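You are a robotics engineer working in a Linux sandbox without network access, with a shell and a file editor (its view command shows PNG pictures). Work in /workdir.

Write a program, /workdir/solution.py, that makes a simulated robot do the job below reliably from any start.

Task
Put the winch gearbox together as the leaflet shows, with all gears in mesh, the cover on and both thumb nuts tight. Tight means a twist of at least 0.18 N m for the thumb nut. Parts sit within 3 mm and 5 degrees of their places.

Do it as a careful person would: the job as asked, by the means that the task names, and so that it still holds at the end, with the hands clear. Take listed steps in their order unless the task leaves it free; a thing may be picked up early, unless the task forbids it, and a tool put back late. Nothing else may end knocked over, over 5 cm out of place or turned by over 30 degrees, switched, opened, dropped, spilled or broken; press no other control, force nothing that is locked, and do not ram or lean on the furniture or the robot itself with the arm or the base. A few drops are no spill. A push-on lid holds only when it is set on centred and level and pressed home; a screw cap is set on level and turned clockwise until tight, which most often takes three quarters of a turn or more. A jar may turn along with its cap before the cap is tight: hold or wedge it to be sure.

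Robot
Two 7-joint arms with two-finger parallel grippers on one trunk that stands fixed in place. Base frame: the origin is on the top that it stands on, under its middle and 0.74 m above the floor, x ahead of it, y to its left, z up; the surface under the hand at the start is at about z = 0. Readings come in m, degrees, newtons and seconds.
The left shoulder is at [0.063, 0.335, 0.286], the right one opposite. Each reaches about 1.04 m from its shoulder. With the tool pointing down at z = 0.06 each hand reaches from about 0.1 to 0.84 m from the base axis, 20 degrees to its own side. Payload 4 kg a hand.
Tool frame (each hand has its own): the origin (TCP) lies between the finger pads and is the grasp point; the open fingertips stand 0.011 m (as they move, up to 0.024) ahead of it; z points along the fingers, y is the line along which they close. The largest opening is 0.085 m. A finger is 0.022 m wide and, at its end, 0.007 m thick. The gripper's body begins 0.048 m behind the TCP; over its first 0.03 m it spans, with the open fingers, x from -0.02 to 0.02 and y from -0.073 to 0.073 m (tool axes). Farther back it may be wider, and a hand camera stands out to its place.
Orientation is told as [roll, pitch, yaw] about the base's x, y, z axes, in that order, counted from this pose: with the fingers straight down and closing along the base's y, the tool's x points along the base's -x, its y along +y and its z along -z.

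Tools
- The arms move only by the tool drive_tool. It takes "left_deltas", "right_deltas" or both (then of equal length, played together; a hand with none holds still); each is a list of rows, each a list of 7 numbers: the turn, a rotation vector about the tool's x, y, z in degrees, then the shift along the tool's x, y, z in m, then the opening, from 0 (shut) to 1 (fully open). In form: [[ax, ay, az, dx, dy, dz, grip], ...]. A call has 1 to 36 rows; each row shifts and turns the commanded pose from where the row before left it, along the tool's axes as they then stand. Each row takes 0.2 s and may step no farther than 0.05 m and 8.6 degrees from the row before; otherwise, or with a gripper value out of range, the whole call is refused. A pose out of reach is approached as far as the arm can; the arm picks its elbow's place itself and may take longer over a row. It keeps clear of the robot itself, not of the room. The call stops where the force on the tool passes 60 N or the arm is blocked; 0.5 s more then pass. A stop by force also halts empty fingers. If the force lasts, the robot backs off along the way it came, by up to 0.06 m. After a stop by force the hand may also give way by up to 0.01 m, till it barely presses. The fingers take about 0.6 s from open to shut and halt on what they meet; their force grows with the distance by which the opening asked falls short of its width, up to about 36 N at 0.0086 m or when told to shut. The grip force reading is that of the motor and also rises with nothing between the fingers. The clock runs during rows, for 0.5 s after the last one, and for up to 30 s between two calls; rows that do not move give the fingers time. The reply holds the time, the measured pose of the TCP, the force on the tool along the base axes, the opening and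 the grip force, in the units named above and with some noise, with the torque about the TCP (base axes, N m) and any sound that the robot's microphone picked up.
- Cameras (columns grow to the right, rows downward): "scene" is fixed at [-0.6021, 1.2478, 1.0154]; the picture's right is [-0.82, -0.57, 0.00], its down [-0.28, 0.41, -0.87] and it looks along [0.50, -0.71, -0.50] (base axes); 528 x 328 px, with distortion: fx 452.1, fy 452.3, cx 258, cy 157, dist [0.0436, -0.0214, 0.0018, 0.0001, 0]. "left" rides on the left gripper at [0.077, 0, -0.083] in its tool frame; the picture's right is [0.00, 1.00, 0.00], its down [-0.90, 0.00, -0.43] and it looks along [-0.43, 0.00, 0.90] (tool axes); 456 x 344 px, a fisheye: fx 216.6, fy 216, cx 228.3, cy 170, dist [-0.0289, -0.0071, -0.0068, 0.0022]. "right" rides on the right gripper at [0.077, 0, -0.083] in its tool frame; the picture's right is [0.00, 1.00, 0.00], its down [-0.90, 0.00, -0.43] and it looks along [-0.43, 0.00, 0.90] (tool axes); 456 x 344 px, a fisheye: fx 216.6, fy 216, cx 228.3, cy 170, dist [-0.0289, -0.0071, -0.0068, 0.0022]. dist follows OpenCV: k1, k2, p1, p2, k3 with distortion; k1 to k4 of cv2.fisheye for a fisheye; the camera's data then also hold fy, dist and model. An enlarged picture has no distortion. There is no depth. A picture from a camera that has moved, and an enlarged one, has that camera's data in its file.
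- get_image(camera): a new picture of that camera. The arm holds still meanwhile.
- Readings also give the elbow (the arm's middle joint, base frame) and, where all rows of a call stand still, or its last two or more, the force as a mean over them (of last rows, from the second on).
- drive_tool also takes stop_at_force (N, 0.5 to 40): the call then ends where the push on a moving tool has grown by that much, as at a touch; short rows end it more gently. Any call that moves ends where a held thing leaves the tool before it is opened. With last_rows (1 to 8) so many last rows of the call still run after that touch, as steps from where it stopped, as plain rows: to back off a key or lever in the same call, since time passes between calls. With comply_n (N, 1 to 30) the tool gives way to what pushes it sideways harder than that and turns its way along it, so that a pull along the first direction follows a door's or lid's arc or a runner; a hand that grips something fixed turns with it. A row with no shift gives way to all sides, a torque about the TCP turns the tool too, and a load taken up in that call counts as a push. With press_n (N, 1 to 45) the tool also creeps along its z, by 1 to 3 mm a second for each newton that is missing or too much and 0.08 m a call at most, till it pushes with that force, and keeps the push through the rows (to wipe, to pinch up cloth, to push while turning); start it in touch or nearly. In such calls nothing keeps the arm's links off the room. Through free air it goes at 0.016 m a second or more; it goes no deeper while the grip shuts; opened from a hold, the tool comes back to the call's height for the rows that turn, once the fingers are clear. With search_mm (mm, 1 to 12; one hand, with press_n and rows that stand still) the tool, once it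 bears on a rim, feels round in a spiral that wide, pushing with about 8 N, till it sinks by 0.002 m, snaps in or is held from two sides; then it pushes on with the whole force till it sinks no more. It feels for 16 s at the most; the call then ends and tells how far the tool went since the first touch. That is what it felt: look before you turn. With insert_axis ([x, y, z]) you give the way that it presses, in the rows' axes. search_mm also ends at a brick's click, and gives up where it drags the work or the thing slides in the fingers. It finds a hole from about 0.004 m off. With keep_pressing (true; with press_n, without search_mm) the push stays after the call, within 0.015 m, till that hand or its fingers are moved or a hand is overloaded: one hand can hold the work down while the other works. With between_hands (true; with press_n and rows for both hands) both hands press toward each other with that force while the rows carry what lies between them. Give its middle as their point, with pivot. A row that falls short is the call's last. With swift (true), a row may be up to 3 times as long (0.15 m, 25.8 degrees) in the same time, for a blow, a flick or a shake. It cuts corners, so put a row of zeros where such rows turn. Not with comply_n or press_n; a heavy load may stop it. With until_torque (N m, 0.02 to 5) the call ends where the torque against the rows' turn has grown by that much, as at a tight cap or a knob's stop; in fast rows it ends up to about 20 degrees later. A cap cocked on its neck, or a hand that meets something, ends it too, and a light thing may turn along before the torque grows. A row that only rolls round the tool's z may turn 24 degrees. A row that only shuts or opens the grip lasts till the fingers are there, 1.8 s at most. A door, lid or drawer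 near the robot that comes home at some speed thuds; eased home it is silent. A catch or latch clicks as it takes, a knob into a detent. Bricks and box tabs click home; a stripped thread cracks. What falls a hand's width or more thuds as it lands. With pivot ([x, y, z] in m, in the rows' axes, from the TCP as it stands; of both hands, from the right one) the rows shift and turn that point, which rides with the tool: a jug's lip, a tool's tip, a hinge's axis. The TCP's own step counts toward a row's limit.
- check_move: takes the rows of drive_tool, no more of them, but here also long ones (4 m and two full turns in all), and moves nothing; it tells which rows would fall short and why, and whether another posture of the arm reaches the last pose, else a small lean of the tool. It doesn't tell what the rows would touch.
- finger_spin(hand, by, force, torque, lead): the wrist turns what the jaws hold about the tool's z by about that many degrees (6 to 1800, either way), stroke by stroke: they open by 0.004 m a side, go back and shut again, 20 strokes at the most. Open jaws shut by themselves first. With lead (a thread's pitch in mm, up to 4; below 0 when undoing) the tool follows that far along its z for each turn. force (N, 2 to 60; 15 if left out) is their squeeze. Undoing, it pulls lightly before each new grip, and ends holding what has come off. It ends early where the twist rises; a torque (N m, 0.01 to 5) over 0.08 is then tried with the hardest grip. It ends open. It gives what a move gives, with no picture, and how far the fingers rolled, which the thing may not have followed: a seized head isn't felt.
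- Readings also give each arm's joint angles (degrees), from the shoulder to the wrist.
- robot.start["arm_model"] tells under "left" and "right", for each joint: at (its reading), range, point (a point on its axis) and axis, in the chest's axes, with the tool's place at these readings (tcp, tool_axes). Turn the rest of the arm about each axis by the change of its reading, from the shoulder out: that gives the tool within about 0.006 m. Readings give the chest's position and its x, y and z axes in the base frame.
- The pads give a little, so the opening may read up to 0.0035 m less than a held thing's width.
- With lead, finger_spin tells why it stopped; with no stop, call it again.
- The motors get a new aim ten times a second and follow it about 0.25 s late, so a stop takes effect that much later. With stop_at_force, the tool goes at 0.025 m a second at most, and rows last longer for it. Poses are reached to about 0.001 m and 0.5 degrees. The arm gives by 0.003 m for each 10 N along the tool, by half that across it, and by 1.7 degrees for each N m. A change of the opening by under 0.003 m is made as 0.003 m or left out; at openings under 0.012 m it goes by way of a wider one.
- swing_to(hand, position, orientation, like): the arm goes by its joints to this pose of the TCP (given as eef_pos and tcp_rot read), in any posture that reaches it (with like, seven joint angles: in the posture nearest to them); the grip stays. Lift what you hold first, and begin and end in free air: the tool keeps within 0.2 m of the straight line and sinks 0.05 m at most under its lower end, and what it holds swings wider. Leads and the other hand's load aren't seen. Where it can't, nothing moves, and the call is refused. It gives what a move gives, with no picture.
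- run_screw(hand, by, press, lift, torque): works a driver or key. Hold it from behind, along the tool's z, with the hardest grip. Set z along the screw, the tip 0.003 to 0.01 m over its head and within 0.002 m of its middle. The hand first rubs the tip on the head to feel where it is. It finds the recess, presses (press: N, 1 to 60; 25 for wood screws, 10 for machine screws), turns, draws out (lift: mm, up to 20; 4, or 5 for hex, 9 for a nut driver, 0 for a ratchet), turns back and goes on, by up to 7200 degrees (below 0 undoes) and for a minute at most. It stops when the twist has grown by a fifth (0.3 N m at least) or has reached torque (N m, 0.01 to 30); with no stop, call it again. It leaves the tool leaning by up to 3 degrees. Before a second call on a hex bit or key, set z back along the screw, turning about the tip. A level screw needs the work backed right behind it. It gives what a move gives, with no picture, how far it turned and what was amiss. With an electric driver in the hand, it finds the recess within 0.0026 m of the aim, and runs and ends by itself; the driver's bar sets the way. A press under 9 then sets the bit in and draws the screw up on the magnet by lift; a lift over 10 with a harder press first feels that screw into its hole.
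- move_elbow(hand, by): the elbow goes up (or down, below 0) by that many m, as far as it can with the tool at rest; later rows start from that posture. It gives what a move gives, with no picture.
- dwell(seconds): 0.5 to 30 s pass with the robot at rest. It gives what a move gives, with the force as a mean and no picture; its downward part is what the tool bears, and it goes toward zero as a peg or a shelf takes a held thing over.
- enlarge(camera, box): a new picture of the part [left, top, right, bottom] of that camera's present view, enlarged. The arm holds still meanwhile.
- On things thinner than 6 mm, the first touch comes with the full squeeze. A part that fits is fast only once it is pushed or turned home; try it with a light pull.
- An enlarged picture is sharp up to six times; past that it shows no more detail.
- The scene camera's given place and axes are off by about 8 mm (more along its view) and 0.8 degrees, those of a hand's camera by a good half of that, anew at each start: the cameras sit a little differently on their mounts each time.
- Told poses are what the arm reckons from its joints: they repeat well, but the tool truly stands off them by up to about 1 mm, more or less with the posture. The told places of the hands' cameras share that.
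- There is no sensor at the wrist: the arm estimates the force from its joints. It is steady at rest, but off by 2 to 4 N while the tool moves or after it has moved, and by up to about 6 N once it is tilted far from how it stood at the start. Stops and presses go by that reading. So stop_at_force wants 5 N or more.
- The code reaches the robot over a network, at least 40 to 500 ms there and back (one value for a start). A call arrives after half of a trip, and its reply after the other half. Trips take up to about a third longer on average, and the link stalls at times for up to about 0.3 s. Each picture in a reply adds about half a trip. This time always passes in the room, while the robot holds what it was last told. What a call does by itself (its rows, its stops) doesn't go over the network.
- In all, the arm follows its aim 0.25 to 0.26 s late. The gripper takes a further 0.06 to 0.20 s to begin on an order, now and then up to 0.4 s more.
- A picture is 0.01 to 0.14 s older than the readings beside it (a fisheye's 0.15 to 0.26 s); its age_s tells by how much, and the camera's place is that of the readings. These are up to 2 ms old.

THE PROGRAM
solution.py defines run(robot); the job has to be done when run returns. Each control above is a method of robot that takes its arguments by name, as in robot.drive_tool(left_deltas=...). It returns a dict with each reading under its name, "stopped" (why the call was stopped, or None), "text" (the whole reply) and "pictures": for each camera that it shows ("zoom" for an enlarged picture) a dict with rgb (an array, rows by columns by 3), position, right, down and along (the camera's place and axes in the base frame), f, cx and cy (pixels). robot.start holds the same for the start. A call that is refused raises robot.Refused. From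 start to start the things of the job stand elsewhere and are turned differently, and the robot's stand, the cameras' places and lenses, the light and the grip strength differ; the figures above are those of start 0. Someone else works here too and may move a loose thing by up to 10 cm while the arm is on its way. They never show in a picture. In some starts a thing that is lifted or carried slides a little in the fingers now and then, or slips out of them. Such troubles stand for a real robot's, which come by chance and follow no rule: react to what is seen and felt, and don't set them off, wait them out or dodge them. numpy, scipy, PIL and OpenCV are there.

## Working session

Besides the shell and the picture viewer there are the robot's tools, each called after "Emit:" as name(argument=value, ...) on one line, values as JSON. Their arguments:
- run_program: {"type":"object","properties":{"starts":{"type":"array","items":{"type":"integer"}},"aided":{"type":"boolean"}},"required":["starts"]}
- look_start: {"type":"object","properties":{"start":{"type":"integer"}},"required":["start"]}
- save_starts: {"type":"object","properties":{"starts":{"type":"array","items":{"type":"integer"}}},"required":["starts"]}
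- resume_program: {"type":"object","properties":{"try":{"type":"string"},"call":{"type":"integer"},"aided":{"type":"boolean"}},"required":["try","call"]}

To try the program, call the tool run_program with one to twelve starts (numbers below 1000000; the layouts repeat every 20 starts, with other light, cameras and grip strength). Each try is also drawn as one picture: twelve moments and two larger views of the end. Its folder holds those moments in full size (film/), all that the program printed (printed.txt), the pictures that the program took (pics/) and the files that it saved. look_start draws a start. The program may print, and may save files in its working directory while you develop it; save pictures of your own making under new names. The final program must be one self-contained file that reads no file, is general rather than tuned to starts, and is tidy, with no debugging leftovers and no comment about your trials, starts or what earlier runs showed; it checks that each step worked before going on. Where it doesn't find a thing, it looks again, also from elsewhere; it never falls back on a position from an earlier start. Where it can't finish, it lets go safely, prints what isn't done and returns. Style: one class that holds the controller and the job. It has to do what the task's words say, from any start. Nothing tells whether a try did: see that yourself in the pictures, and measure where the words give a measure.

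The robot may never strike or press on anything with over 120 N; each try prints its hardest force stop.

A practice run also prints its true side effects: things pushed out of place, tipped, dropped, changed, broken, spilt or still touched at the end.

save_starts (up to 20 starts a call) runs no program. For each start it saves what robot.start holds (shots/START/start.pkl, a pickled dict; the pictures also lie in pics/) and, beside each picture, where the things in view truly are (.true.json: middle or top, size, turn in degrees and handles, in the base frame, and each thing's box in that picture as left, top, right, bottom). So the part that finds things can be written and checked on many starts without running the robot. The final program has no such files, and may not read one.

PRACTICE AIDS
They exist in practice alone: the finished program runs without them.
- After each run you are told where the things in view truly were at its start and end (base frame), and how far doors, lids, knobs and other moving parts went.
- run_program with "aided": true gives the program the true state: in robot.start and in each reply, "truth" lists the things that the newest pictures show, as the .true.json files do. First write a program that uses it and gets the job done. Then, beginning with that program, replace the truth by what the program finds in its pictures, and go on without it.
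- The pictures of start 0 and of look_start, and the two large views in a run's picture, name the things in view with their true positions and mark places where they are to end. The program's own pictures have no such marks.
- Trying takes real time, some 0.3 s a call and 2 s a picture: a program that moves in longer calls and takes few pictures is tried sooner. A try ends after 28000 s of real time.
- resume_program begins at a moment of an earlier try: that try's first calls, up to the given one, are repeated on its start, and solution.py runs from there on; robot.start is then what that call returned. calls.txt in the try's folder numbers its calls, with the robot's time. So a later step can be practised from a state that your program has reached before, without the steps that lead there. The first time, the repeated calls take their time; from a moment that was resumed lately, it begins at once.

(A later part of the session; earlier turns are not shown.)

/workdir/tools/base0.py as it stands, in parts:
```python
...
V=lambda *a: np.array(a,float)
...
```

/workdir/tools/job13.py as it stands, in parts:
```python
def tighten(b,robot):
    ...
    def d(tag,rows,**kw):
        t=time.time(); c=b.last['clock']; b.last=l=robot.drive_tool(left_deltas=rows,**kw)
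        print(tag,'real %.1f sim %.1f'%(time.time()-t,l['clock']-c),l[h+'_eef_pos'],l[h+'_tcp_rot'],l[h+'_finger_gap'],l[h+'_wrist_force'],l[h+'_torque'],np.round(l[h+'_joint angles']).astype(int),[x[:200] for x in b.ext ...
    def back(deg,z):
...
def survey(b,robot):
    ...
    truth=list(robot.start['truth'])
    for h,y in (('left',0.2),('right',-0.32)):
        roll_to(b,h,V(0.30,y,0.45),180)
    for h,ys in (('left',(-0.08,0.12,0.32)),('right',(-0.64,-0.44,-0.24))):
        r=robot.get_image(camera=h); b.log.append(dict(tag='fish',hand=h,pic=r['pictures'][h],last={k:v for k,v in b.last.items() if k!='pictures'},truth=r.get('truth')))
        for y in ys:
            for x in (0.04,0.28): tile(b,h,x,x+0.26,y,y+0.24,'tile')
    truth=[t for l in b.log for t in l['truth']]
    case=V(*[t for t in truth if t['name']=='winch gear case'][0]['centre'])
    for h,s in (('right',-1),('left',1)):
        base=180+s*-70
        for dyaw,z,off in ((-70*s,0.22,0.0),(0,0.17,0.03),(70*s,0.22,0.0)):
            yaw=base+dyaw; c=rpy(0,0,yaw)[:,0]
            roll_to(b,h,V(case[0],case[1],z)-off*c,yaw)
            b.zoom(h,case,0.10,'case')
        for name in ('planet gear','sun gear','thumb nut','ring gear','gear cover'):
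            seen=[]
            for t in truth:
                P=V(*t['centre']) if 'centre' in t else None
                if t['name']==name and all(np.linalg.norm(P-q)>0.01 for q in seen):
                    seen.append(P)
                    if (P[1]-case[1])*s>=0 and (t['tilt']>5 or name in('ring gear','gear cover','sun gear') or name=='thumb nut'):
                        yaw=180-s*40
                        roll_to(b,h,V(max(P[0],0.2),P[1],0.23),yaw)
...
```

View /workdir/tmp/a.png

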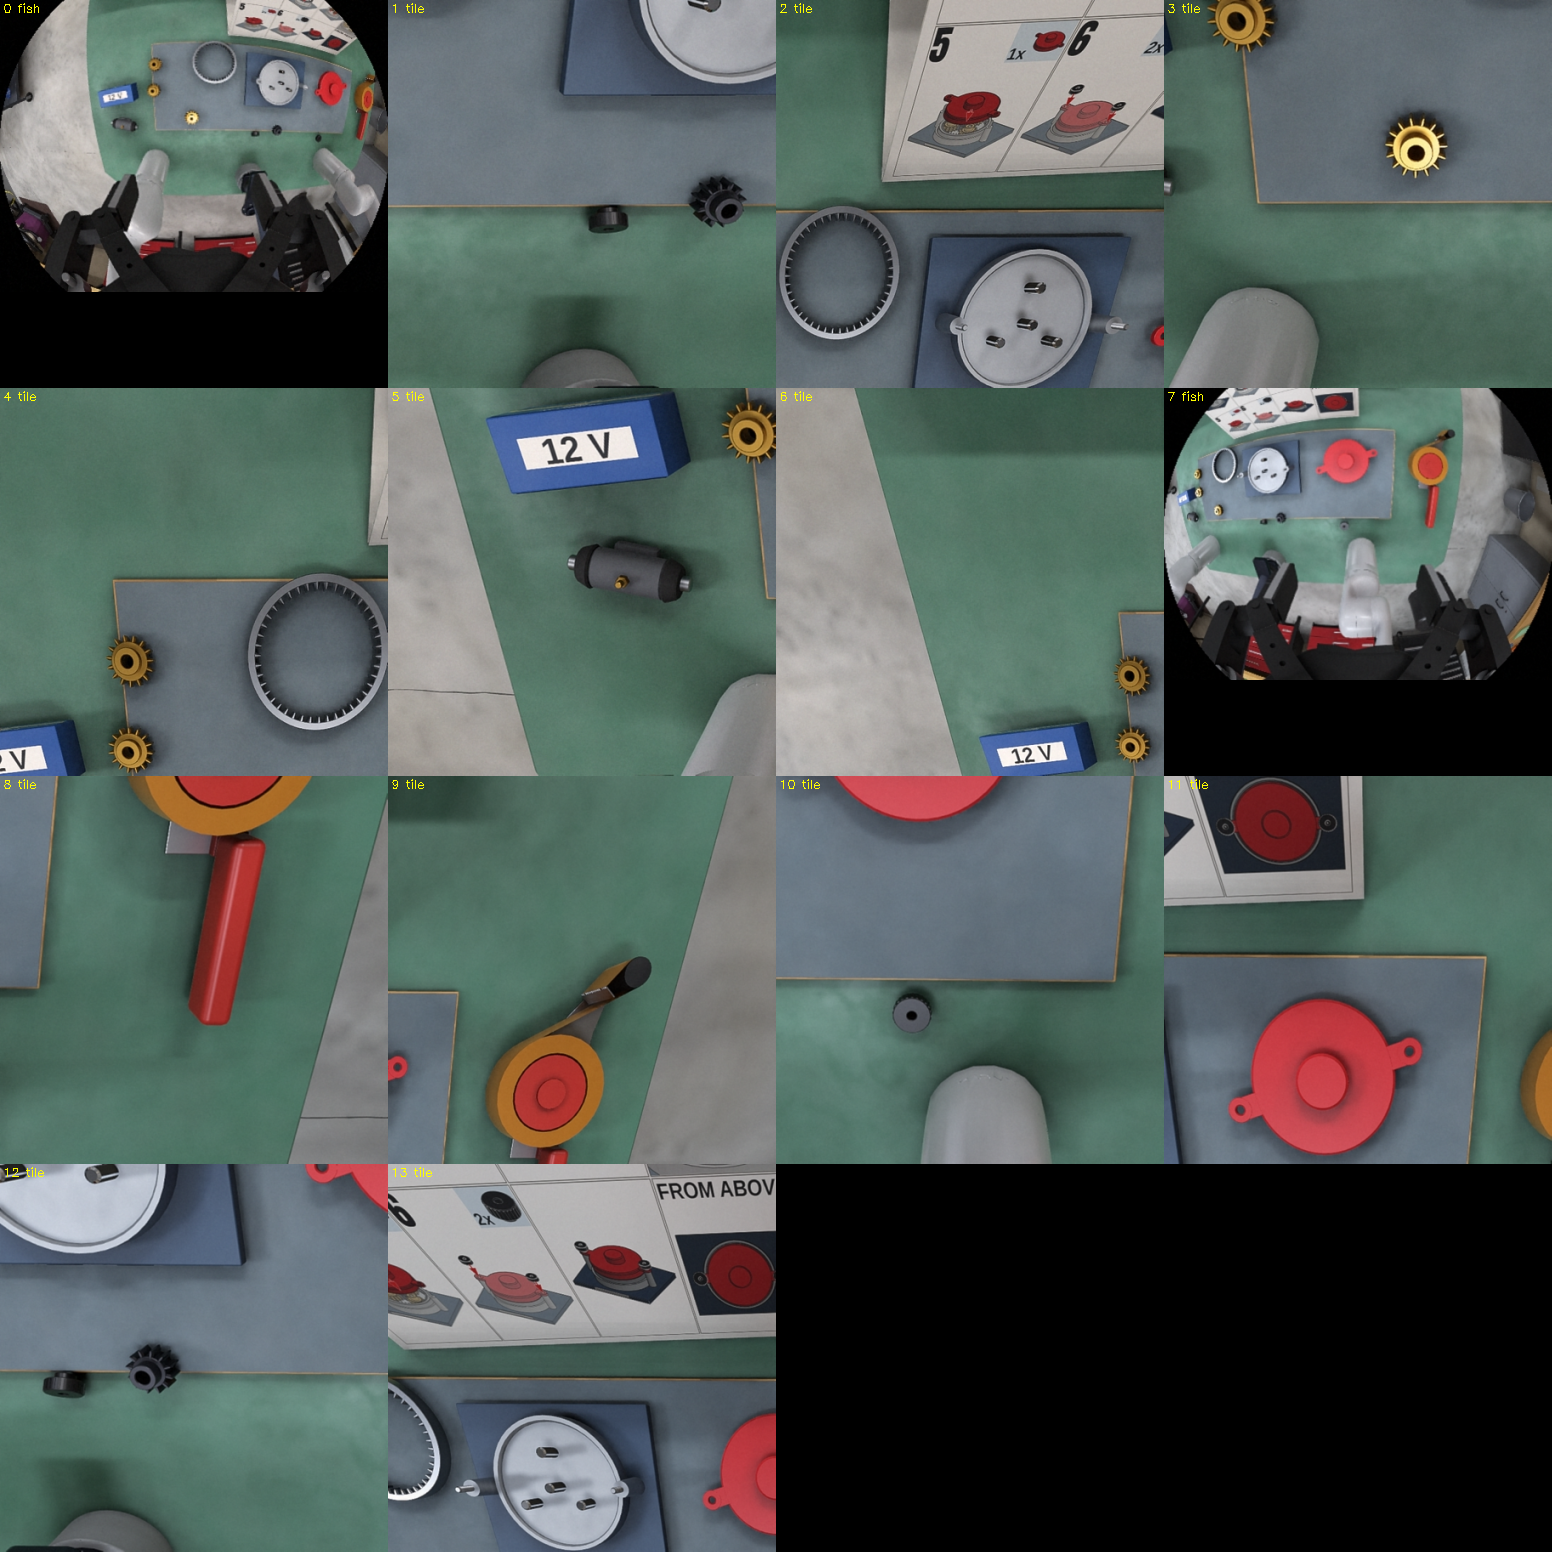

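```bash
cd /workdir; python3 - <<'EOF'
import json,glob
T=[]
for n in range(20):
    seen={}
    for f in glob.glob('shots/%d/pics/*.true.json'%n):
        d=json.load(open(f)); d=d if isinstance(d,list) else d.get('things',d)
        for t in d:
            if isinstance(t,dict) and 'yaw' in t: seen[(t['name'],tuple(t['centre']))]={k:t[k] for k in('name','centre','yaw','tilt') if k in t}
    T.append(list(seen.values()))
json.dump(T,open('tmp/layouts.json','w'))
C=[([t['centre'] for t in L if t['name']=='sun gear'][0],[t['centre'] for t in L if t['name']=='winch gear case'][0]) for L in T]
s=open('tools/job13.py').read()
s=s.replace("    case=V(*[t for t in truth if t['name']=='winch gear case'][0]['centre'])","    sun=V(*[t for t in truth if t['name']=='sun gear'][0]['centre']); case=V(*min(CASES,key=lambda c:np.linalg.norm(sun-c[0]))[1])")
open('tools/job13.py','w').write('CASES=%r\n'%C+s)
EOF
cat tools/base0.py tools/job13.py > solution.py
```

```text
(no output)
```

Emit:
resume_program(try="runs/012_start1", call=144, aided=true)

```text
start 1: the program ran to its end; ended at 326 s after 16 calls; force stops 0; side effects: none; picture: runs/014_start1/film.png
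truly, at the start (base frame, m): ring gear middle [0.357, 0.1, 0.02], turned -76.0 degrees; sun gear middle [0.183, -0.007, 0.026], turned 172.0 degrees; planet gear middle [0.393, 0.243, 0.026], turned -179.0 degrees; planet gear middle [0.251, 0.25, 0.026], turned -31.0 degrees; planet gear middle [0.201, 0.176, 0.026], turned 95.0 degrees; gear cover middle [0.365, -0.41, 0.029], turned -175.0 degrees; thumb nut middle [0.163, -0.15, 0.008], turned -63.0 degrees; thumb nut middle [0.181, -0.223, 0.02], turned 168.0 degrees; winch leaflet middle [0.572, -0.077, 0.133], turned -89.0 degrees; winch gear case middle [0.342, -0.1, 0.051], turned -90.0 degrees; winch board middle [0.312, -0.1, 0.006], turned -90.0 degrees; ignition coil box middle [0.302, 0.375, 0.028], turned -84.0 degrees; disc sander plug middle [0.8, 0.042, 0.2], turned 180.0 degrees; brake cylinder middle [0.202, 0.37, 0.023], turned -102.0 degrees; disc sander cord middle [0.847, 0.074, 0.148]
truly, at the end (base frame, m): ring gear middle [0.343, -0.101, 0.048], turned -81.0 degrees; gear cover middle [0.342, -0.101, 0.074], turned -90.0 degrees; thumb nut middle [0.342, -0.177, 0.083], turned -79.0 degrees; thumb nut middle [0.181, -0.223, 0.02], turned 169.0 degrees; winch gear case middle [0.342, -0.1, 0.051], turned -90.0 degrees; winch board middle [0.312, -0.1, 0.006], turned -90.0 degrees; winch leaflet middle [0.572, -0.077, 0.133], turned -89.0 degrees; red tape gun middle [0.315, -0.575, 0.029], turned 0.0 degrees
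 -0.223, 0.02], 169.0, 0), ([0.342, -0.1, 0.051], -90.0, 0)]
turn real 166.5 sim 7.3 [0.3416, -0.177, 0.1035] [0.0, -0.1, 4.2] 0.026 [-0.5, 2.7, -0.3] [-0.38, -0.02, -0.21] [ 41  54 -41  72  36  66  91] ['stopped in row 13 (left hand): the torque grew by the amount asked; the commanded pose is now the measured one'] ["left joints allow a turn about the tool's z of: [100.0, -320.0]"] [([0.342, -0.177, 0.083], -72.0, 0), ([0.181, -0.223, 0.02], 169.0, 0), ([0.342, -0.1, 0.051], -90.0, 0)]
hold real 31.7 sim 1.2 [0.3416, -0.177, 0.1035] [0.0, -0.2, 4.4] 0.026 [-0.8, 3.0, -0.6] [-0.57, -0.12, -0.17] [ 42  54 -41  72  35  66  91] [] ["left joints allow a turn about the tool's z of: [100.0, -320.0]"] [([0.342, -0.177, 0.083], -72.0, 0), ([0.181, -0.223, 0.02], 169.0, 0), ([0.342, -0.1, 0.051], -90.0, 0)]
open real 24.9 sim 1.4 [0.3416, -0.177, 0.1035] [0.0, -0.2, 4.4] 0.0356 [-0.8, 2.6, -0.7] [-0.46, -0.07, -0.07] [ 42  54 -41  72  35  66  91] [] ["left joints allow a turn about the tool's z of: [100.0, -320.0]"] [([0.342, -0.177, 0.083], -72.0, 0), ([0.181, -0.223, 0.02], 169.0, 0), ([0.342, -0.1, 0.051], -90.0, 0)]
spin 207.77094650268555 clock: 325.9
left_eef_pos: [0.3419, -0.177, 0.1034]
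left_tcp_rot: [0.0, -0.2, -3.8]
left_wrist_force: [-3.9, 0.6, 0.2]
left_mean force: [-3.73, 0.5, 0.05]
left_torque: [-0.24, -0.48, 0.01]
left_finger_gap: 0.0392
left_gripper_force: 0.1
left_joint angles: [40.9, 54.5, -42.4, 72.2, 36.9, 66.7, 98.5]
left_elbow: [0.322, 0.113, 0.5339]
right_eef_pos: [0.4207, -0.4488, 0.2995]
right_tcp_rot: [-0.3, 0.0, -119.8]
right_wrist_force: [0.1, -0.3, 0.3]
right_mean force: [0.08, -0.27, 0.25]
right_torque: [-0.06, -0.25, -0.14]
right_finger_gap: 0.0552
right_gripper_force: 0.2
right_joint angles: [-14.4, 10.8, 4.9, 95.8, -1.0, 73.7, 79.7]
right_elbow: [0.1359, -0.3549, 0.6991]
chest position: [-0.0, 0.0001, 0.2858]
chest axes: [[1.0, 0.0, 0.0], [0.0, 1.0, 0.0], [0.0, 0.0, 1.0]]
fingers rolled: 1.0
strokes: 2
stopped: the twist at the wrist rose to the torque asked for [{'name': 'thumb nut', 'centre': [0.342, -0.177, 0.083], 'size': [0.027, 0.027, 0.015], 'yaw': -79.0, 'tilt': 0, 'foot_top_z': [0.076, 0.091]}, {'name': 'thumb nut', 'centre': [0.181, -0.223, 0.02], 'size': [0.027, 0.027, 0.015], 'yaw': 169.0, 'tilt': 0, 'foot_top_z': [0.012, 0.027]}, {'name': 'winch gear case', 'centre': [0.342, -0.1, 0.051], 'size': [0.2, 0.16, 0.077], 'yaw': -90.0, 'tilt': 0, 'foot_top_z': [0.012, 0.089]}]
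ended Mon Dec 28 11:10:42 2026 841.4690563678741
```

```bash
cd /workdir; cut -c1-420 runs/014_start1/printed.txt | head -20; cat runs/014_start1/calls.txt | tail -18
```

```text
began Mon Dec 28 10:56:40 2026
open real 13.2 sim 2.0 [0.3419, -0.1773, 0.1081] [0.0, -0.1, 72.5] 0.036 [-2.9, 1.3, -3.1] [-0.17, -0.45, -0.13] [ 51  49 -19  72  16  62  36] [] ["left joints allow a turn about the tool's z of: [160.0, -250.0]"] [([0.342, -0.177, 0.086], -107.0, 0), ([0.181, -0.223, 0.02], 169.0, 0), ([0.342, -0.1, 0.051], -90.0, 0)]
back real 13.9 sim 3.7 [0.3419, -0.1772, 0.1078] [0.1, 0.0, -78.0] 0.036 [-2.0, 3.0, -4.7] [-0.44, -0.25, -0.12] [  89   59   63   74  -52   76 -129] [] ["left joints allow a turn about the tool's z of: [360.0, -50.0]"] [([0.342, -0.177, 0.086], -107.0, 0), ([0.181, -0.223, 0.02], 169.0, 0), ([0.342, -0.1, 0.051], -90.0, 0)]
shut real 17.8 sim 1.4 [0.3419, -0.178, 0.1084] [0.1, -0.1, -78.0] 0.0268 [-2.1, 0.2, -3.0] [-0.16, -0.08, -0.01] [  89   59   63   74  -52   76 -129] [] ["left joints allow a turn about the tool's z of: [360.0, -50.0]"] [([0.342, -0.177, 0.086], -107.0, 0), ([0.181, -0.223, 0.02], 169.0, 0), ([0.342, -0.1, 0.051], -90.0, 0)]
turn real 144.9 sim 7.4 [0.3416, -0.1774, 0.107] [0.4, 0.1, -100.3] 0.0268 [-1.6, 3.6, -0.9] [-0.38, -0.11, -0.16] [  33   84 -103   72   89  104  175] [] ["left joints allow a turn about the tool's z of: [0.0, -350.0]"] [([0.342, -0.177, 0.085], -128.0, 0), ([0.181, -0.223, 0.02], 169.0, 0), ([0.342, -0.1, 0.051], -90.0, 0)]
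open real 29.0 sim 7.0 [0.3411, -0.178, 0.1071] [0.1, -0.1, -76.1] 0.036 [-1.7, 1.3, -3.1] [-0.37, -0.16, -0.2] [  92   64   74   75  -61   82 -127] [] ["left joints allow a turn about the tool's z of: [360.0, -50.0]"] [([0.342, -0.177, 0.085], -128.0, 0), ([0.181, -0.223, 0.02], 169.0, 0), ([0.342, -0.1, 0.051], -90.0, 0)]
shut real 26.5 sim 1.7 [0.342, -0.1772, 0.1069] [0.1, -0.1, -76.0] 0.0268 [-2.8, 0.9, -4.2] [-0.24, -0.46, -0.12] [  92   64   74   75  -61   82 -127] [] ["left joints allow a turn about the tool's z of: [360.0, -50.0]"] [([0.342, -0.177, 0.085], -127.0, 0), ([0.181, -0.223, 0.02], 169.0, 0), ([0.342, -0.1, 0.051], -90.0, 0)]
turn real 120.5 sim 7.9 [0.3418, -0.1767, 0.1051] [0.1, 0.1, -100.0] 0.026 [-2.4, 1.4, -3.4] [-0.11, -0.21, 0.05] [  32   84 -101   72   88  103  175] [] ["left joints allow a turn about the tool's z of: [0.0, -360.0]"] [([0.342, -0.177, 0.084], -145.0, 0), ([0.181, -0.223, 0.02], 169.0, 0), ([0.342, -0.1, 0.051], -90.0, 0)]
open real 27.8 sim 7.0 [0.3417, -0.1776, 0.1045] [0.0, 0.2, -75.9] 0.0356 [-1.0, 1.7, -2.6] [-0.42, -0.04, -0.11] [  91   63   70   74  -57   80 -129] [] ["left joints allow a turn about the tool's z of: [360.0, -50.0]"] [([0.342, -0.177, 0.084], -145.0, 0), ([0.181, -0.223, 0.02], 169.0, 0), ([0.342, -0.1, 0.051], -90.0, 0)]
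shut real 13.0 sim 1.3 [0.3418, -0.1774, 0.1055] [0.0, 0.2, -75.9] 0.0268 [-1.1, 2.0, -1.1] [-0.38, -0.02, -0.13] [  91   62   69   74  -57   80 -129] [] ["left joints allow a turn about the tool's z of: [360.0, -50.0]"] [([0.342, -0.177, 0.084], -145.0, 0), ([0.181, -0.223, 0.02], 169.0, 0), ([0.342, -0.1, 0.051], -90.0, 0)]
turn real 166.5 sim 7.3 [0.3416, -0.177, 0.1035] [0.0, -0.1, 4.2] 0.026 [-0.5, 2.7, -0.3] [-0.38, -0.02, -0.21] [ 41  54 -41  72  36  66  91] ['stopped in row 13 (left hand): the torque grew by the amount asked; the commanded pose is now the measured one'] ["left joints allow a turn about the tool's z of: [100.0, -320.0]"] [([0.342, -0.177, 0.083], -72.0, 0), ([0.181, -0.223, 0.02], 169.0, 0), ([0.342, -0.1, 0.051], 
hold real 31.7 sim 1.2 [0.3416, -0.177, 0.1035] [0.0, -0.2, 4.4] 0.026 [-0.8, 3.0, -0.6] [-0.57, -0.12, -0.17] [ 42  54 -41  72  35  66  91] [] ["left joints allow a turn about the tool's z of: [100.0, -320.0]"] [([0.342, -0.177, 0.083], -72.0, 0), ([0.181, -0.223, 0.02], 169.0, 0), ([0.342, -0.1, 0.051], -90.0, 0)]
open real 24.9 sim 1.4 [0.3416, -0.177, 0.1035] [0.0, -0.2, 4.4] 0.0356 [-0.8, 2.6, -0.7] [-0.46, -0.07, -0.07] [ 42  54 -41  72  35  66  91] [] ["left joints allow a turn about the tool's z of: [100.0, -320.0]"] [([0.342, -0.177, 0.083], -72.0, 0), ([0.181, -0.223, 0.02], 169.0, 0), ([0.342, -0.1, 0.051], -90.0, 0)]
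spin 207.77094650268555 clock: 325.9
left_eef_pos: [0.3419, -0.177, 0.1034]
left_tcp_rot: [0.0, -0.2, -3.8]
left_wrist_force: [-3.9, 0.6, 0.2]
left_mean force: [-3.73, 0.5, 0.05]
left_torque: [-0.24, -0.48, 0.01]
left_finger_gap: 0.0392
143 262.1 s drive_tool
144 263.4 s drive_tool
145 263.7 s get_image
146 264.1 s get_image
147 265.4 s drive_tool
148 266.8 s drive_tool
149 270.5 s drive_tool
150 271.9 s drive_tool
151 279.3 s drive_tool
152 286.3 s drive_tool
153 288.0 s drive_tool
154 295.9 s drive_tool
155 302.9 s drive_tool
156 304.2 s drive_tool
157 311.5 s drive_tool
158 312.7 s drive_tool
159 314.1 s drive_tool
160 325.9 s finger_spin
```

Emit:
run_program(starts=[20,21,22,23,24,25,26,27,28,29,30,31], aided=true)

```text
start 20: the program ran to its end; ended at 54 s after 40 calls; force stops 0; side effects: none; picture: runs/015_start20/film.png
truly, at the start (base frame, m): ring gear middle [0.387, 0.142, 0.02], turned -95.0 degrees; sun gear middle [0.184, -0.072, 0.026], turned 75.0 degrees; planet gear middle [0.383, 0.308, 0.026], turned 56.0 degrees; planet gear middle [0.307, 0.315, 0.026], turned -145.0 degrees; planet gear middle [0.223, 0.206, 0.026], turned -38.0 degrees; gear cover middle [0.352, -0.285, 0.029], turned -72.0 degrees; thumb nut middle [0.152, -0.276, 0.008], turned -47.0 degrees; thumb nut middle [0.168, 0.002, 0.012], turned 90.0 degrees; winch gear case middle [0.342, -0.05, 0.051], turned -90.0 degrees; ignition coil box middle [0.302, 0.425, 0.028], turned -84.0 degrees; winch leaflet middle [0.575, -0.106, 0.133], turned -88.0 degrees; winch board middle [0.312, -0.05, 0.006], turned -90.0 degrees; brake cylinder middle [0.202, 0.42, 0.023], turned -102.0 degrees; disc sander plug middle [0.8, 0.092, 0.2], turned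 180.0 degrees; disc sander cord middle [0.847, 0.124, 0.148]
truly, at the end (base frame, m): ring gear middle [0.387, 0.142, 0.02], turned -95.0 degrees; sun gear middle [0.184, -0.072, 0.026], turned 75.0 degrees; planet gear middle [0.383, 0.308, 0.026], turned 56.0 degrees; planet gear middle [0.307, 0.315, 0.026], turned -145.0 degrees; planet gear middle [0.223, 0.206, 0.026], turned -38.0 degrees; gear cover middle [0.352, -0.285, 0.029], turned -72.0 degrees; thumb nut middle [0.152, -0.276, 0.008], turned -47.0 degrees; thumb nut middle [0.168, 0.002, 0.012], turned 90.0 degrees; red tape gun middle [0.315, -0.525, 0.029], turned 0.0 degrees; ignition coil box middle [0.302, 0.425, 0.028], turned -84.0 degrees; brake cylinder middle [0.202, 0.42, 0.023], turned -102.0 degrees
began Mon Dec 28 11:15:47 2026
left [0.3  0.2  0.45] 180 n 23 real 19.1 [0.2994, 0.2, 0.45] [0.1, 0.1, -179.8] [-43  -9 -57  84  -8 101 -15] []
right [ 0.3  -0.32  0.45] 180 n 23 real 10.2 [0.2997, -0.32, 0.4496] [0.0, 0.0, 179.8] [  4  -9   2  89   0 101  -3] []
right [ 0.342 -0.05   0.22 ] 320 n 18 real 7.8 [0.3421, -0.0499, 0.2185] [0.2, 0.3, -40.0] [ 30  19 -20 102   7  60  88] []
right [ 0.3317394  -0.07819078  0.17      ] 250 n 9 real 12.1 [0.3318, -0.0783, 0.1685] [0.2, -0.1, -110.2] [ 39  19  -5 112   2  49  25] []
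right [ 0.342 -0.05   0.22 ] 180 n 9 real 8.5 [0.3424, -0.05, 0.2191] [-0.1, 0.1, -179.9] [ 51  17   8 103  -3  60 -42] []
right [ 0.2   -0.072  0.23 ] 220 n 5 real 4.8 [0.2001, -0.0722, 0.2291] [0.0, -0.1, -140.1] [ 58   4  -4 118   0  58 -22] []
right [ 0.2   -0.276  0.23 ] 220 n 5 real 7.2 [0.1994, -0.2759, 0.2288] [0.0, -0.1, -140.1] [ 47 -19  17 136   6  62   7] []
right [ 0.352 -0.285  0.23 ] 220 n 4 real 7.9 [0.3521, -0.2856, 0.2288] [0.0, -0.2, -140.1] [ 41   4  35 119  -2  58  35] []
right [ 0.4  -0.45  0.32] 220 n 5 real 7.5 [0.3991, -0.4507, 0.3192] [0.0, -0.1, -140.1] [22  9 50 97 -7 77 68] []
left [ 0.342 -0.05   0.22 ] 40 n 18 real 12.2 [0.3421, -0.0503, 0.2198] [-0.1, -0.1, 40.1] [ 15  49 -77  87  48  82  46] []
left [ 0.3317394  -0.02180922  0.17      ] 110 n 9 real 10.8 [0.332, -0.022, 0.1702] [0.1, -0.1, 110.1] [ 16  40 -59  97  38  65 -16] []
left [ 0.342 -0.05   0.22 ] 180 n 9 real 9.4 [0.3425, -0.0501, 0.2205] [0.2, -0.1, 179.9] [ 28  33 -41  87  22  68 -72] []
left [0.2   0.002 0.23 ] 140 n 5 real 3.7 [0.2002, 0.0014, 0.2297] [0.0, 0.1, 140.1] [ 22  21 -59 107  20  63 -49] []
left [0.387 0.142 0.23 ] 140 n 6 real 5.8 [0.3868, 0.142, 0.2303] [0.0, 0.0, 140.1] [-13  24 -59 104  23  65 -14] []
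left [0.4  0.45 0.32] 140 n 8 real 8.0 [0.3992, 0.4501, 0.3197] [0.0, 0.1, 140.1] [-70  17 -66  95  16  78  42] []
ended Mon Dec 28 11:19:04 2026 196.80847764015198

start 21: the program ran to its end; ended at 60 s after 40 calls; force stops 0; side effects: none; picture: runs/015_start21/film.png
truly, at the start (base frame, m): ring gear middle [0.357, 0.1, 0.02], turned -76.0 degrees; sun gear middle [0.183, -0.007, 0.026], turned 172.0 degrees; planet gear middle [0.393, 0.243, 0.026], turned -179.0 degrees; planet gear middle [0.251, 0.25, 0.026], turned -31.0 degrees; planet gear middle [0.201, 0.176, 0.026], turned 95.0 degrees; gear cover middle [0.365, -0.41, 0.029], turned -175.0 degrees; thumb nut middle [0.163, -0.15, 0.008], turned -63.0 degrees; thumb nut middle [0.181, -0.223, 0.02], turned 168.0 degrees; winch gear case middle [0.342, -0.1, 0.051], turned -90.0 degrees; winch leaflet middle [0.572, -0.077, 0.133], turned -89.0 degrees; ignition coil box middle [0.302, 0.375, 0.028], turned -84.0 degrees; winch board middle [0.312, -0.1, 0.006], turned -90.0 degrees; brake cylinder middle [0.202, 0.37, 0.023], turned -102.0 degrees; disc sander plug middle [0.8, 0.042, 0.2], turned 180.0 degrees
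truly, at the end (base frame, m): ring gear middle [0.357, 0.1, 0.02], turned -76.0 degrees; sun gear middle [0.183, -0.007, 0.026], turned 172.0 degrees; planet gear middle [0.393, 0.243, 0.026], turned -179.0 degrees; planet gear middle [0.251, 0.25, 0.026], turned -31.0 degrees; planet gear middle [0.201, 0.176, 0.026], turned 95.0 degrees; gear cover middle [0.365, -0.41, 0.029], turned -175.0 degrees; thumb nut middle [0.163, -0.15, 0.008], turned -63.0 degrees; thumb nut middle [0.181, -0.223, 0.02], turned 168.0 degrees; ignition coil box middle [0.302, 0.375, 0.028], turned -84.0 degrees; red tape gun middle [0.315, -0.575, 0.029], turned 0.0 degrees; brake cylinder middle [0.202, 0.37, 0.023], turned -102.0 degrees
began Mon Dec 28 11:16:27 2026
left [0.3  0.2  0.45] 180 n 23 real 19.0 [0.2997, 0.2002, 0.4506] [-0.1, 0.0, 179.7] [ 54  -6  22  86   2 100 -31] []
right [ 0.3  -0.32  0.45] 180 n 23 real 10.4 [0.2995, -0.3204, 0.4509] [0.0, 0.2, 179.9] [  6 -10   3  89   1 101  -3] []
right [ 0.342 -0.1    0.22 ] 320 n 18 real 20.1 [0.3418, -0.1002, 0.2197] [-0.2, 0.1, -40.1] [ 29  14 -12 108   3  58  97] []
right [ 0.3317394  -0.12819078  0.17      ] 250 n 9 real 7.5 [0.3316, -0.1285, 0.1697] [0.2, 0.1, -110.2] [ 36  15   0 118   0  47  33] []
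right [ 0.342 -0.1    0.22 ] 180 n 9 real 8.4 [0.3426, -0.0999, 0.2202] [-0.3, -0.2, -179.9] [ 47  13  10 109  -3  58 -35] []
right [ 0.2  -0.15  0.23] 220 n 5 real 8.0 [0.2002, -0.1501, 0.2297] [0.0, 0.2, -140.1] [ 52  -6   0 127   0  58 -12] []
right [ 0.2   -0.223  0.23 ] 220 n 2 real 5.5 [0.1991, -0.2233, 0.2302] [0.0, 0.2, -140.2] [ 51 -14  11 134   3  60  -2] []
right [ 0.365 -0.41   0.23 ] 220 n 6 real 5.4 [0.3647, -0.4111, 0.2299] [0.0, 0.1, -140.2] [ 29   8  50 116  -7  59  64] []
right [ 0.4  -0.45  0.32] 220 n 3 real 5.2 [0.3997, -0.4507, 0.3195] [0.1, 0.2, -140.1] [24  9 51 98 -7 77 69] []
left [ 0.342 -0.1    0.22 ] 40 n 18 real 16.5 [0.3415, -0.1003, 0.2194] [0.1, -0.1, 39.8] [59 32  4 80 -2 69 85] []
left [ 0.3317394  -0.07180922  0.17      ] 110 n 9 real 5.4 [0.3309, -0.0718, 0.1696] [0.2, 0.1, 109.7] [ 69  32  20  91 -13  59  26] []
left [ 0.342 -0.1    0.22 ] 180 n 9 real 5.1 [0.3417, -0.1001, 0.2204] [0.1, 0.1, 179.8] [ 80  35  40  81 -23  72 -38] []
left [ 0.2   -0.007  0.23 ] 140 n 5 real 9.4 [0.1994, -0.0061, 0.2294] [-0.1, 0.2, 139.9] [ 92  13  31 108  -8  60 -19] []
left [0.357 0.1   0.23 ] 140 n 5 real 5.9 [0.3564, 0.1005, 0.23] [-0.1, 0.2, 140.0] [ 68  15  38 107 -11  61  14] []
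left [0.4  0.45 0.32] 140 n 9 real 5.2 [0.4008, 0.4504, 0.3202] [-0.1, 0.2, 140.0] [ 31  10  61  97 -10  78  72] []
ended Mon Dec 28 11:19:52 2026 204.74748396873474

start 22: the program ran to its end; ended at 54 s after 42 calls; force stops 0; side effects: none; picture: runs/015_start22/film.png
truly, at the start (base frame, m): ring gear middle [0.357, 0.15, 0.02], turned -76.0 degrees; sun gear middle [0.163, -0.063, 0.02], turned 147.0 degrees; planet gear middle [0.314, 0.303, 0.026], turned 171.0 degrees; planet gear middle [0.242, 0.304, 0.026], turned -162.0 degrees; planet gear middle [0.167, 0.138, 0.022], turned 39.0 degrees; gear cover middle [0.335, -0.342, 0.029], turned -94.0 degrees; thumb nut middle [0.183, -0.387, 0.02], turned 104.0 degrees; thumb nut middle [0.221, -0.145, 0.02], turned -131.0 degrees; winch leaflet middle [0.569, -0.132, 0.133], turned -89.0 degrees; winch gear case middle [0.342, -0.05, 0.051], turned -90.0 degrees; winch board middle [0.312, -0.05, 0.006], turned -90.0 degrees; ignition coil box middle [0.302, 0.425, 0.028], turned -84.0 degrees; brake cylinder middle [0.202, 0.42, 0.023], turned -102.0 degrees
truly, at the end (base frame, m): ring gear middle [0.357, 0.15, 0.02], turned -76.0 degrees; sun gear middle [0.163, -0.063, 0.02], turned 147.0 degrees; planet gear middle [0.314, 0.303, 0.026], turned 171.0 degrees; planet gear middle [0.242, 0.304, 0.026], turned -162.0 degrees; planet gear middle [0.167, 0.138, 0.022], turned 39.0 degrees; gear cover middle [0.335, -0.342, 0.029], turned -94.0 degrees; thumb nut middle [0.183, -0.387, 0.02], turned 104.0 degrees; thumb nut middle [0.221, -0.145, 0.02], turned -131.0 degrees; red tape gun middle [0.315, -0.525, 0.029], turned 0.0 degrees; ignition coil box middle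 [0.302, 0.425, 0.028], turned -84.0 degrees; brake cylinder middle [0.202, 0.42, 0.023], turned -102.0 degrees; winch leaflet middle [0.569, -0.132, 0.133], turned -89.0 degrees
began Mon Dec 28 11:15:52 2026
left [0.3  0.2  0.45] 180 n 23 real 15.9 [0.2997, 0.1997, 0.4492] [0.0, 0.2, 179.8] [-35  -8 -52  84  -6 100 -18] []
right [ 0.3  -0.32  0.45] 180 n 23 real 9.6 [0.3001, -0.3193, 0.4516] [0.1, -0.3, 179.8] [ -4  -9  -4  88  -1 101  -1] []
right [ 0.342 -0.05   0.22 ] 320 n 18 real 8.0 [0.3424, -0.0497, 0.2211] [-0.3, 0.0, -40.3] [ 23  20 -29 102  11  61  84] []
right [ 0.3317394  -0.07819078  0.17      ] 250 n 9 real 9.4 [0.3319, -0.0782, 0.1701] [-0.2, -0.2, -110.1] [ 32  19 -13 112   6  50  22] []
right [ 0.342 -0.05   0.22 ] 180 n 9 real 11.1 [0.3421, -0.0503, 0.2208] [-0.2, 0.0, 179.8] [ 45  17   0 103   0  60 -44] []
right [ 0.2   -0.063  0.23 ] 220 n 5 real 5.4 [0.1998, -0.063, 0.231] [0.3, -0.1, -140.1] [ 51   5 -12 116   2  59 -24] []
right [ 0.2   -0.387  0.23 ] 220 n 8 real 7.1 [0.1992, -0.3865, 0.2315] [0.1, -0.1, -140.2] [ 34 -26  35 136  16  66  31] []
right [ 0.221 -0.145  0.23 ] 220 n 6 real 10.3 [0.2211, -0.1444, 0.2313] [0.2, -0.2, -140.2] [ 45  -3  -4 124   0  58  -9] []
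right [ 0.335 -0.342  0.23 ] 220 n 6 real 8.9 [0.3346, -0.343, 0.2311] [-0.1, 0.0, -140.1] [ 22   0  25 121   0  58  44] []
right [ 0.4  -0.45  0.32] 220 n 4 real 4.1 [0.3998, -0.4503, 0.3214] [-0.1, 0.0, -140.1] [14  8 39 97 -5 77 66] []
left [ 0.342 -0.05   0.22 ] 40 n 18 real 9.8 [0.3426, -0.0501, 0.2189] [0.0, 0.0, 40.0] [ 16  46 -72  87  44  79  50] []
left [ 0.3317394  -0.02180922  0.17      ] 110 n 9 real 10.1 [0.3324, -0.022, 0.1688] [0.0, -0.2, 110.1] [ 19  38 -54  97  34  62 -13] []
left [ 0.342 -0.05   0.22 ] 180 n 9 real 8.5 [0.3429, -0.05, 0.2185] [0.1, 0.1, -179.7] [ 30  32 -37  88  20  67 -71] []
left [0.2   0.138 0.23 ] 140 n 6 real 4.3 [0.1999, 0.1376, 0.2291] [0.0, -0.2, 140.0] [ -1  -4 -51 125  -4  58  -7] []
left [0.357 0.15  0.23 ] 140 n 4 real 4.1 [0.3571, 0.1499, 0.2287] [0.0, 0.1, 140.1] [ -4  15 -43 109  12  60  -4] []
left [0.4  0.45 0.32] 140 n 8 real 11.1 [0.3993, 0.4502, 0.3185] [0.0, 0.1, 140.1] [-41   9 -24  96   4  76  56] []
ended Mon Dec 28 11:19:05 2026 192.62103414535522

start 23: the program ran to its end; ended at 66 s after 40 calls; force stops 0; side effects: none; picture: runs/015_start23/film.png
truly, at the start (base frame, m): ring gear middle [0.357, 0.15, 0.02], turned -76.0 degrees; sun gear middle [0.164, 0.02, 0.02], turned 59.0 degrees; planet gear middle [0.445, 0.287, 0.026], turned 135.0 degrees; planet gear middle [0.31, 0.286, 0.026], turned -42.0 degrees; planet gear middle [0.197, 0.119, 0.026], turned 102.0 degrees; gear cover middle [0.352, -0.285, 0.029], turned -72.0 degrees; thumb nut middle [0.187, -0.351, 0.02], turned -98.0 degrees; thumb nut middle [0.139, -0.255, 0.008], turned 98.0 degrees; winch leaflet middle [0.566, -0.048, 0.133], turned -89.0 degrees; winch gear case middle [0.342, -0.05, 0.051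], turned -90.0 degrees; winch board middle [0.312, -0.05, 0.006], turned -90.0 degrees; ignition coil box middle [0.302, 0.425, 0.028], turned -84.0 degrees; disc sander plug middle [0.8, 0.092, 0.2], turned 180.0 degrees; disc sander cord middle [0.847, 0.124, 0.148]; brake cylinder middle [0.202, 0.42, 0.023], turned -102.0 degrees; red tape gun middle [0.315, -0.525, 0.029], turned 0.0 degrees
truly, at the end (base frame, m): ring gear middle [0.357, 0.15, 0.02], turned -76.0 degrees; sun gear middle [0.164, 0.02, 0.02], turned 59.0 degrees; planet gear middle [0.445, 0.287, 0.026], turned 135.0 degrees; planet gear middle [0.31, 0.286, 0.026], turned -42.0 degrees; planet gear middle [0.197, 0.119, 0.026], turned 102.0 degrees; gear cover middle [0.352, -0.285, 0.029], turned -72.0 degrees; thumb nut middle [0.187, -0.351, 0.02], turned -98.0 degrees; thumb nut middle [0.139, -0.255, 0.008], turned 98.0 degrees; red tape gun middle [0.315, -0.525, 0.029], turned 0.0 degrees; ignition coil box middle [0.302, 0.425, 0.028], turned -84.0 degrees; brake cylinder middle [0.202, 0.42, 0.023], turned -102.0 degrees
began Mon Dec 28 11:16:25 2026
left [0.3  0.2  0.45] 180 n 23 real 19.7 [0.3006, 0.1987, 0.4486] [-0.1, 0.2, 179.9] [-19  -6 -41  84  -4 100 -22] []
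right [ 0.3  -0.32  0.45] 180 n 23 real 10.6 [0.2994, -0.3198, 0.4498] [0.1, 0.0, 179.8] [-25 -10 -21  88  -3 101   4] []
right [ 0.342 -0.05   0.22 ] 320 n 18 real 15.9 [0.3423, -0.0494, 0.2193] [-0.1, -0.1, -40.0] [  9  25 -50 102  22  63  74] []
right [ 0.3317394  -0.07819078  0.17      ] 250 n 9 real 8.3 [0.3317, -0.0778, 0.1689] [0.1, 0.0, -110.1] [ 20  22 -30 112  14  50  13] []
right [ 0.342 -0.05   0.22 ] 180 n 9 real 11.6 [0.3424, -0.0493, 0.2191] [-0.3, 0.1, 179.9] [ 33  18 -15 103   5  60 -50] []
right [ 0.2   -0.351  0.23 ] 220 n 8 real 7.4 [0.1992, -0.3502, 0.2294] [0.1, 0.0, -140.1] [ 18 -21  17 137   7  63  35] []
right [ 0.2   -0.255  0.23 ] 220 n 3 real 4.2 [0.1992, -0.2544, 0.2299] [0.1, -0.1, -140.2] [ 22 -16  -4 135  -1  62  14] []
right [ 0.352 -0.285  0.23 ] 220 n 4 real 8.9 [0.3522, -0.2845, 0.2296] [0.1, -0.1, -140.2] [ 16   4   8 118   0  58  32] []
right [ 0.4  -0.45  0.32] 220 n 5 real 7.4 [0.3994, -0.4512, 0.32] [0.0, 0.0, -140.2] [-2  7 20 97 -3 76 63] []
left [ 0.342 -0.05   0.22 ] 40 n 18 real 8.4 [0.3434, -0.0504, 0.2181] [-0.1, 0.0, 40.2] [ 18  42 -64  87  39  75  54] []
left [ 0.3317394  -0.02180922  0.17      ] 110 n 9 real 9.1 [0.3329, -0.0223, 0.168] [-0.1, 0.0, 110.3] [ 22  35 -46  98  29  60  -9] []
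left [ 0.342 -0.05   0.22 ] 180 n 9 real 10.4 [0.3435, -0.0505, 0.2185] [0.1, 0.0, -179.7] [ 35  30 -28  88  14  66 -66] []
left [0.2  0.02 0.23] 140 n 5 real 4.2 [0.2011, 0.0192, 0.2281] [-0.1, 0.0, 140.1] [ 30  14 -44 110  12  60 -38] []
left [0.357 0.15  0.23 ] 140 n 5 real 4.1 [0.3574, 0.1493, 0.2283] [0.0, -0.1, 140.1] [  2  14 -35 109   9  60  -1] []
left [0.4  0.45 0.32] 140 n 8 real 12.2 [0.3989, 0.4497, 0.3181] [-0.1, -0.1, 140.1] [-36   8 -19  96   3  76  56] []
ended Mon Dec 28 11:20:11 2026 226.08057165145874

start 24: the program ran to its end; ended at 52 s after 42 calls; force stops 0; side effects: none; picture: runs/015_start24/film.png
truly, at the start (base frame, m): ring gear middle [0.357, 0.05, 0.02], turned -76.0 degrees; sun gear middle [0.197, -0.266, 0.026], turned 88.0 degrees; planet gear middle [0.437, 0.183, 0.026], turned 119.0 degrees; planet gear middle [0.365, 0.205, 0.026], turned 84.0 degrees; planet gear middle [0.165, 0.153, 0.021], turned 71.0 degrees; gear cover middle [0.334, -0.404, 0.029], turned -77.0 degrees; thumb nut middle [0.222, -0.21, 0.02], turned 12.0 degrees; thumb nut middle [0.132, -0.42, 0.008], turned 162.0 degrees; winch leaflet middle [0.576, -0.202, 0.133], turned -88.0 degrees; winch gear case middle [0.342, -0.15, 0.051], turned -90.0 degrees; ignition coil box middle [0.302, 0.325, 0.028], turned -84.0 degrees; winch board middle [0.312, -0.15, 0.006], turned -90.0 degrees; brake cylinder middle [0.202, 0.32, 0.023], turned -102.0 degrees; battery pack middle [0.9, -0.25, 0.172], turned -180.0 degrees; cordless polisher anvil middle [0.9, -0.351, 0.353], turned to -0.0 degrees (shut 0.0, open 360.0)
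truly, at the end (base frame, m): ring gear middle [0.357, 0.05, 0.02], turned -76.0 degrees; sun gear middle [0.197, -0.266, 0.026], turned 88.0 degrees; planet gear middle [0.437, 0.183, 0.026], turned 119.0 degrees; planet gear middle [0.365, 0.205, 0.026], turned 84.0 degrees; planet gear middle [0.165, 0.153, 0.021], turned 71.0 degrees; gear cover middle [0.334, -0.404, 0.029], turned -77.0 degrees; thumb nut middle [0.222, -0.21, 0.02], turned 12.0 degrees; thumb nut middle [0.132, -0.42, 0.008], turned 162.0 degrees; ignition coil box middle [0.302, 0.325, 0.028], turned -84.0 degrees; red tape gun middle [0.315, -0.625, 0.029], turned 0.0 degrees; winch leaflet middle [0.576, -0.202, 0.133], turned -88.0 degrees; brake cylinder middle [0.202, 0.32, 0.023], turned -102.0 degrees; winch gear case middle [0.342, -0.15, 0.051], turned -90.0 degrees; winch board middle [0.312, -0.15, 0.006], turned -90.0 degrees
truly, parts that move: cordless polisher anvil turns from 0 (shut) to 360 (open) degrees: -0 at the start, -0 to -0 on the way, -0 at the end
began Mon Dec 28 11:16:31 2026
left [0.3  0.2  0.45] 180 n 23 real 16.9 [0.3003, 0.1993, 0.4512] [0.0, 0.2, -180.0] [ -2  -5 -26  84  -2 100 -25] []
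right [ 0.3  -0.32  0.45] 180 n 23 real 10.2 [0.2998, -0.3197, 0.4503] [-0.1, 0.0, 179.8] [-58 -13 -42  88  -9 102  14] []
right [ 0.342 -0.15   0.22 ] 320 n 18 real 14.2 [0.3422, -0.1497, 0.2194] [-0.1, -0.3, -40.1] [-17  21 -64 112  22  61  83] []
right [ 0.3317394  -0.17819078  0.17      ] 250 n 9 real 11.8 [0.332, -0.1777, 0.1696] [0.1, 0.0, -110.1] [ -6  16 -42 121  15  47  24] []
right [ 0.342 -0.15   0.22 ] 180 n 9 real 6.9 [0.3423, -0.1498, 0.2203] [-0.1, 0.3, 179.8] [  8  12 -29 113   7  57 -40] []
right [ 0.2   -0.266  0.23 ] 220 n 5 real 4.3 [0.2001, -0.2659, 0.2297] [-0.1, -0.1, -139.9] [ 10 -17 -10 135  -3  62  22] []
right [ 0.222 -0.21   0.23 ] 220 n 2 real 4.7 [0.2223, -0.2091, 0.2296] [-0.1, -0.1, -139.9] [ 13  -9 -20 130  -4  59  10] []
right [ 0.2  -0.42  0.23] 220 n 5 real 7.7 [0.199, -0.4197, 0.2295] [-0.1, -0.1, -140.0] [  0 -18  24 135   8  62  59] []
right [ 0.334 -0.404  0.23 ] 220 n 3 real 5.3 [0.3334, -0.4037, 0.2294] [-0.1, -0.1, -140.0] [  5   2  21 120  -1  58  56] []
right [ 0.4  -0.45  0.32] 220 n 3 real 3.2 [0.3989, -0.4503, 0.3198] [-0.1, -0.1, -140.0] [ 1  7 24 97 -3 77 63] []
left [ 0.342 -0.15   0.22 ] 40 n 18 real 9.7 [0.3427, -0.15, 0.2205] [0.2, 0.0, 40.4] [ 36  47 -51  68  35  81  57] []
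left [ 0.3317394  -0.12180922  0.17      ] 110 n 9 real 10.5 [0.332, -0.1221, 0.1702] [0.0, 0.0, 110.2] [ 40  41 -35  80  24  66  -8] []
left [ 0.342 -0.15   0.22 ] 180 n 9 real 5.6 [0.3427, -0.1501, 0.2208] [0.1, 0.0, -180.0] [ 50  39 -18  69  12  74 -68] []
left [0.2   0.153 0.23 ] 140 n 8 real 4.2 [0.1993, 0.1524, 0.2312] [0.0, -0.1, 140.2] [ 24  -6 -25 126  -3  59  -7] []
left [0.357 0.05  0.23 ] 140 n 5 real 5.2 [0.3569, 0.0496, 0.2312] [0.0, -0.2, 140.2] [ 29  19 -19  99   7  63 -10] []
left [0.4  0.45 0.32] 140 n 10 real 11.3 [0.3992, 0.4501, 0.3208] [0.0, -0.1, 140.2] [-16   7   4  96   0  77  60] []
ended Mon Dec 28 11:19:41 2026 190.13385891914368

start 25: the program ran to its end; ended at 51 s after 40 calls; force stops 0; side effects: none; picture: runs/015_start25/film.png
truly, at the start (base frame, m): ring gear middle [0.368, 0.158, 0.02], turned -40.0 degrees; sun gear middle [0.134, -0.182, 0.014], turned 178.0 degrees; planet gear middle [0.413, 0.319, 0.026], turned -150.0 degrees; planet gear middle [0.311, 0.313, 0.026], turned -6.0 degrees; planet gear middle [0.203, -0.009, 0.026], turned -55.0 degrees; gear cover middle [0.342, -0.277, 0.029], turned -31.0 degrees; thumb nut middle [0.133, -0.244, 0.008], turned -63.0 degrees; thumb nut middle [0.178, -0.325, 0.02], turned -140.0 degrees; winch leaflet middle [0.574, -0.043, 0.133], turned -90.0 degrees; winch gear case middle [0.342, -0.05, 0.051], turned -90.0 degrees; winch board middle [0.312, -0.05, 0.006], turned -90.0 degrees; ignition coil box middle [0.302, 0.425, 0.028], turned -84.0 degrees; disc sander plug middle [0.8, 0.092, 0.2], turned 180.0 degrees; brake cylinder middle [0.202, 0.42, 0.023], turned -102.0 degrees
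truly, at the end (base frame, m): ring gear middle [0.368, 0.158, 0.02], turned -40.0 degrees; sun gear middle [0.134, -0.182, 0.014], turned 178.0 degrees; planet gear middle [0.413, 0.319, 0.026], turned -150.0 degrees; planet gear middle [0.311, 0.313, 0.026], turned -6.0 degrees; planet gear middle [0.203, -0.009, 0.026], turned -55.0 degrees; gear cover middle [0.342, -0.277, 0.029], turned -31.0 degrees; thumb nut middle [0.133, -0.244, 0.008], turned -63.0 degrees; thumb nut middle [0.178, -0.325, 0.02], turned -140.0 degrees; red tape gun middle [0.315, -0.525, 0.029], turned 0.0 degrees; ignition coil box middle [0.302, 0.425, 0.028], turned -84.0 degrees; brake cylinder middle [0.202, 0.42, 0.023], turned -102.0 degrees
began Mon Dec 28 11:15:50 2026
left [0.3  0.2  0.45] 180 n 23 real 18.0 [0.2998, 0.2002, 0.4488] [0.0, 0.1, -180.0] [-10  -5 -33  84  -3 100 -23] []
right [ 0.3  -0.32  0.45] 180 n 23 real 10.6 [0.2997, -0.3199, 0.4505] [-0.1, 0.0, 180.0] [ -7  -9  -7  88  -1 101   0] []
right [ 0.342 -0.05   0.22 ] 320 n 18 real 8.1 [0.342, -0.0495, 0.2201] [-0.2, 0.0, -40.3] [ 21  21 -32 102  12  61  82] []
right [ 0.3317394  -0.07819078  0.17      ] 250 n 9 real 10.6 [0.3322, -0.0782, 0.17] [0.2, -0.1, -109.9] [ 31  19 -16 112   7  50  20] []
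right [ 0.342 -0.05   0.22 ] 180 n 9 real 9.2 [0.3427, -0.0503, 0.2203] [-0.2, 0.2, 179.9] [ 43  17  -2 103   1  60 -45] []
right [ 0.2   -0.182  0.23 ] 220 n 5 real 5.2 [0.2001, -0.1815, 0.2297] [0.1, 0.0, -139.9] [ 39  -9  -6 130  -1  59  -5] []
right [ 0.2   -0.244  0.23 ] 220 n 2 real 6.3 [0.1997, -0.2434, 0.2297] [0.1, 0.0, -140.0] [ 35 -15   2 134   1  61   7] []
right [ 0.2   -0.325  0.23 ] 220 n 2 real 6.0 [0.1991, -0.3243, 0.2297] [0.1, 0.0, -140.0] [ 32 -22  19 137   8  64  22] []
right [ 0.342 -0.277  0.23 ] 220 n 4 real 7.7 [0.3421, -0.2774, 0.2294] [0.1, -0.1, -140.0] [ 33   2  23 120  -1  58  31] []
right [ 0.4  -0.45  0.32] 220 n 5 real 4.8 [0.3991, -0.4502, 0.3202] [0.1, -0.1, -140.0] [12  8 37 97 -5 77 66] []
left [ 0.342 -0.05   0.22 ] 40 n 18 real 12.1 [0.3422, -0.0498, 0.219] [0.0, 0.3, 40.1] [ 20  39 -58  87  34  73  58] []
left [ 0.3317394  -0.02180922  0.17      ] 110 n 9 real 10.3 [0.3315, -0.0216, 0.1685] [0.1, -0.1, 110.1] [ 26  32 -39  98  23  58  -4] []
left [ 0.342 -0.05   0.22 ] 180 n 9 real 7.2 [0.3422, -0.0497, 0.2189] [0.0, 0.0, -180.0] [ 40  28 -21  88  11  66 -63] []
left [0.368 0.158 0.23 ] 140 n 5 real 4.2 [0.3675, 0.1584, 0.2284] [-0.2, 0.1, 140.0] [ -6  16 -43 108  13  60  -3] []
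left [0.4  0.45 0.32] 140 n 7 real 8.9 [0.3993, 0.4505, 0.3186] [-0.2, 0.1, 140.0] [-43   9 -27  96   4  76  55] []
ended Mon Dec 28 11:18:59 2026 188.32610821723938

start 26: the program ran to its end; ended at 52 s after 42 calls; force stops 0; side effects: none; picture: runs/015_start26/film.png
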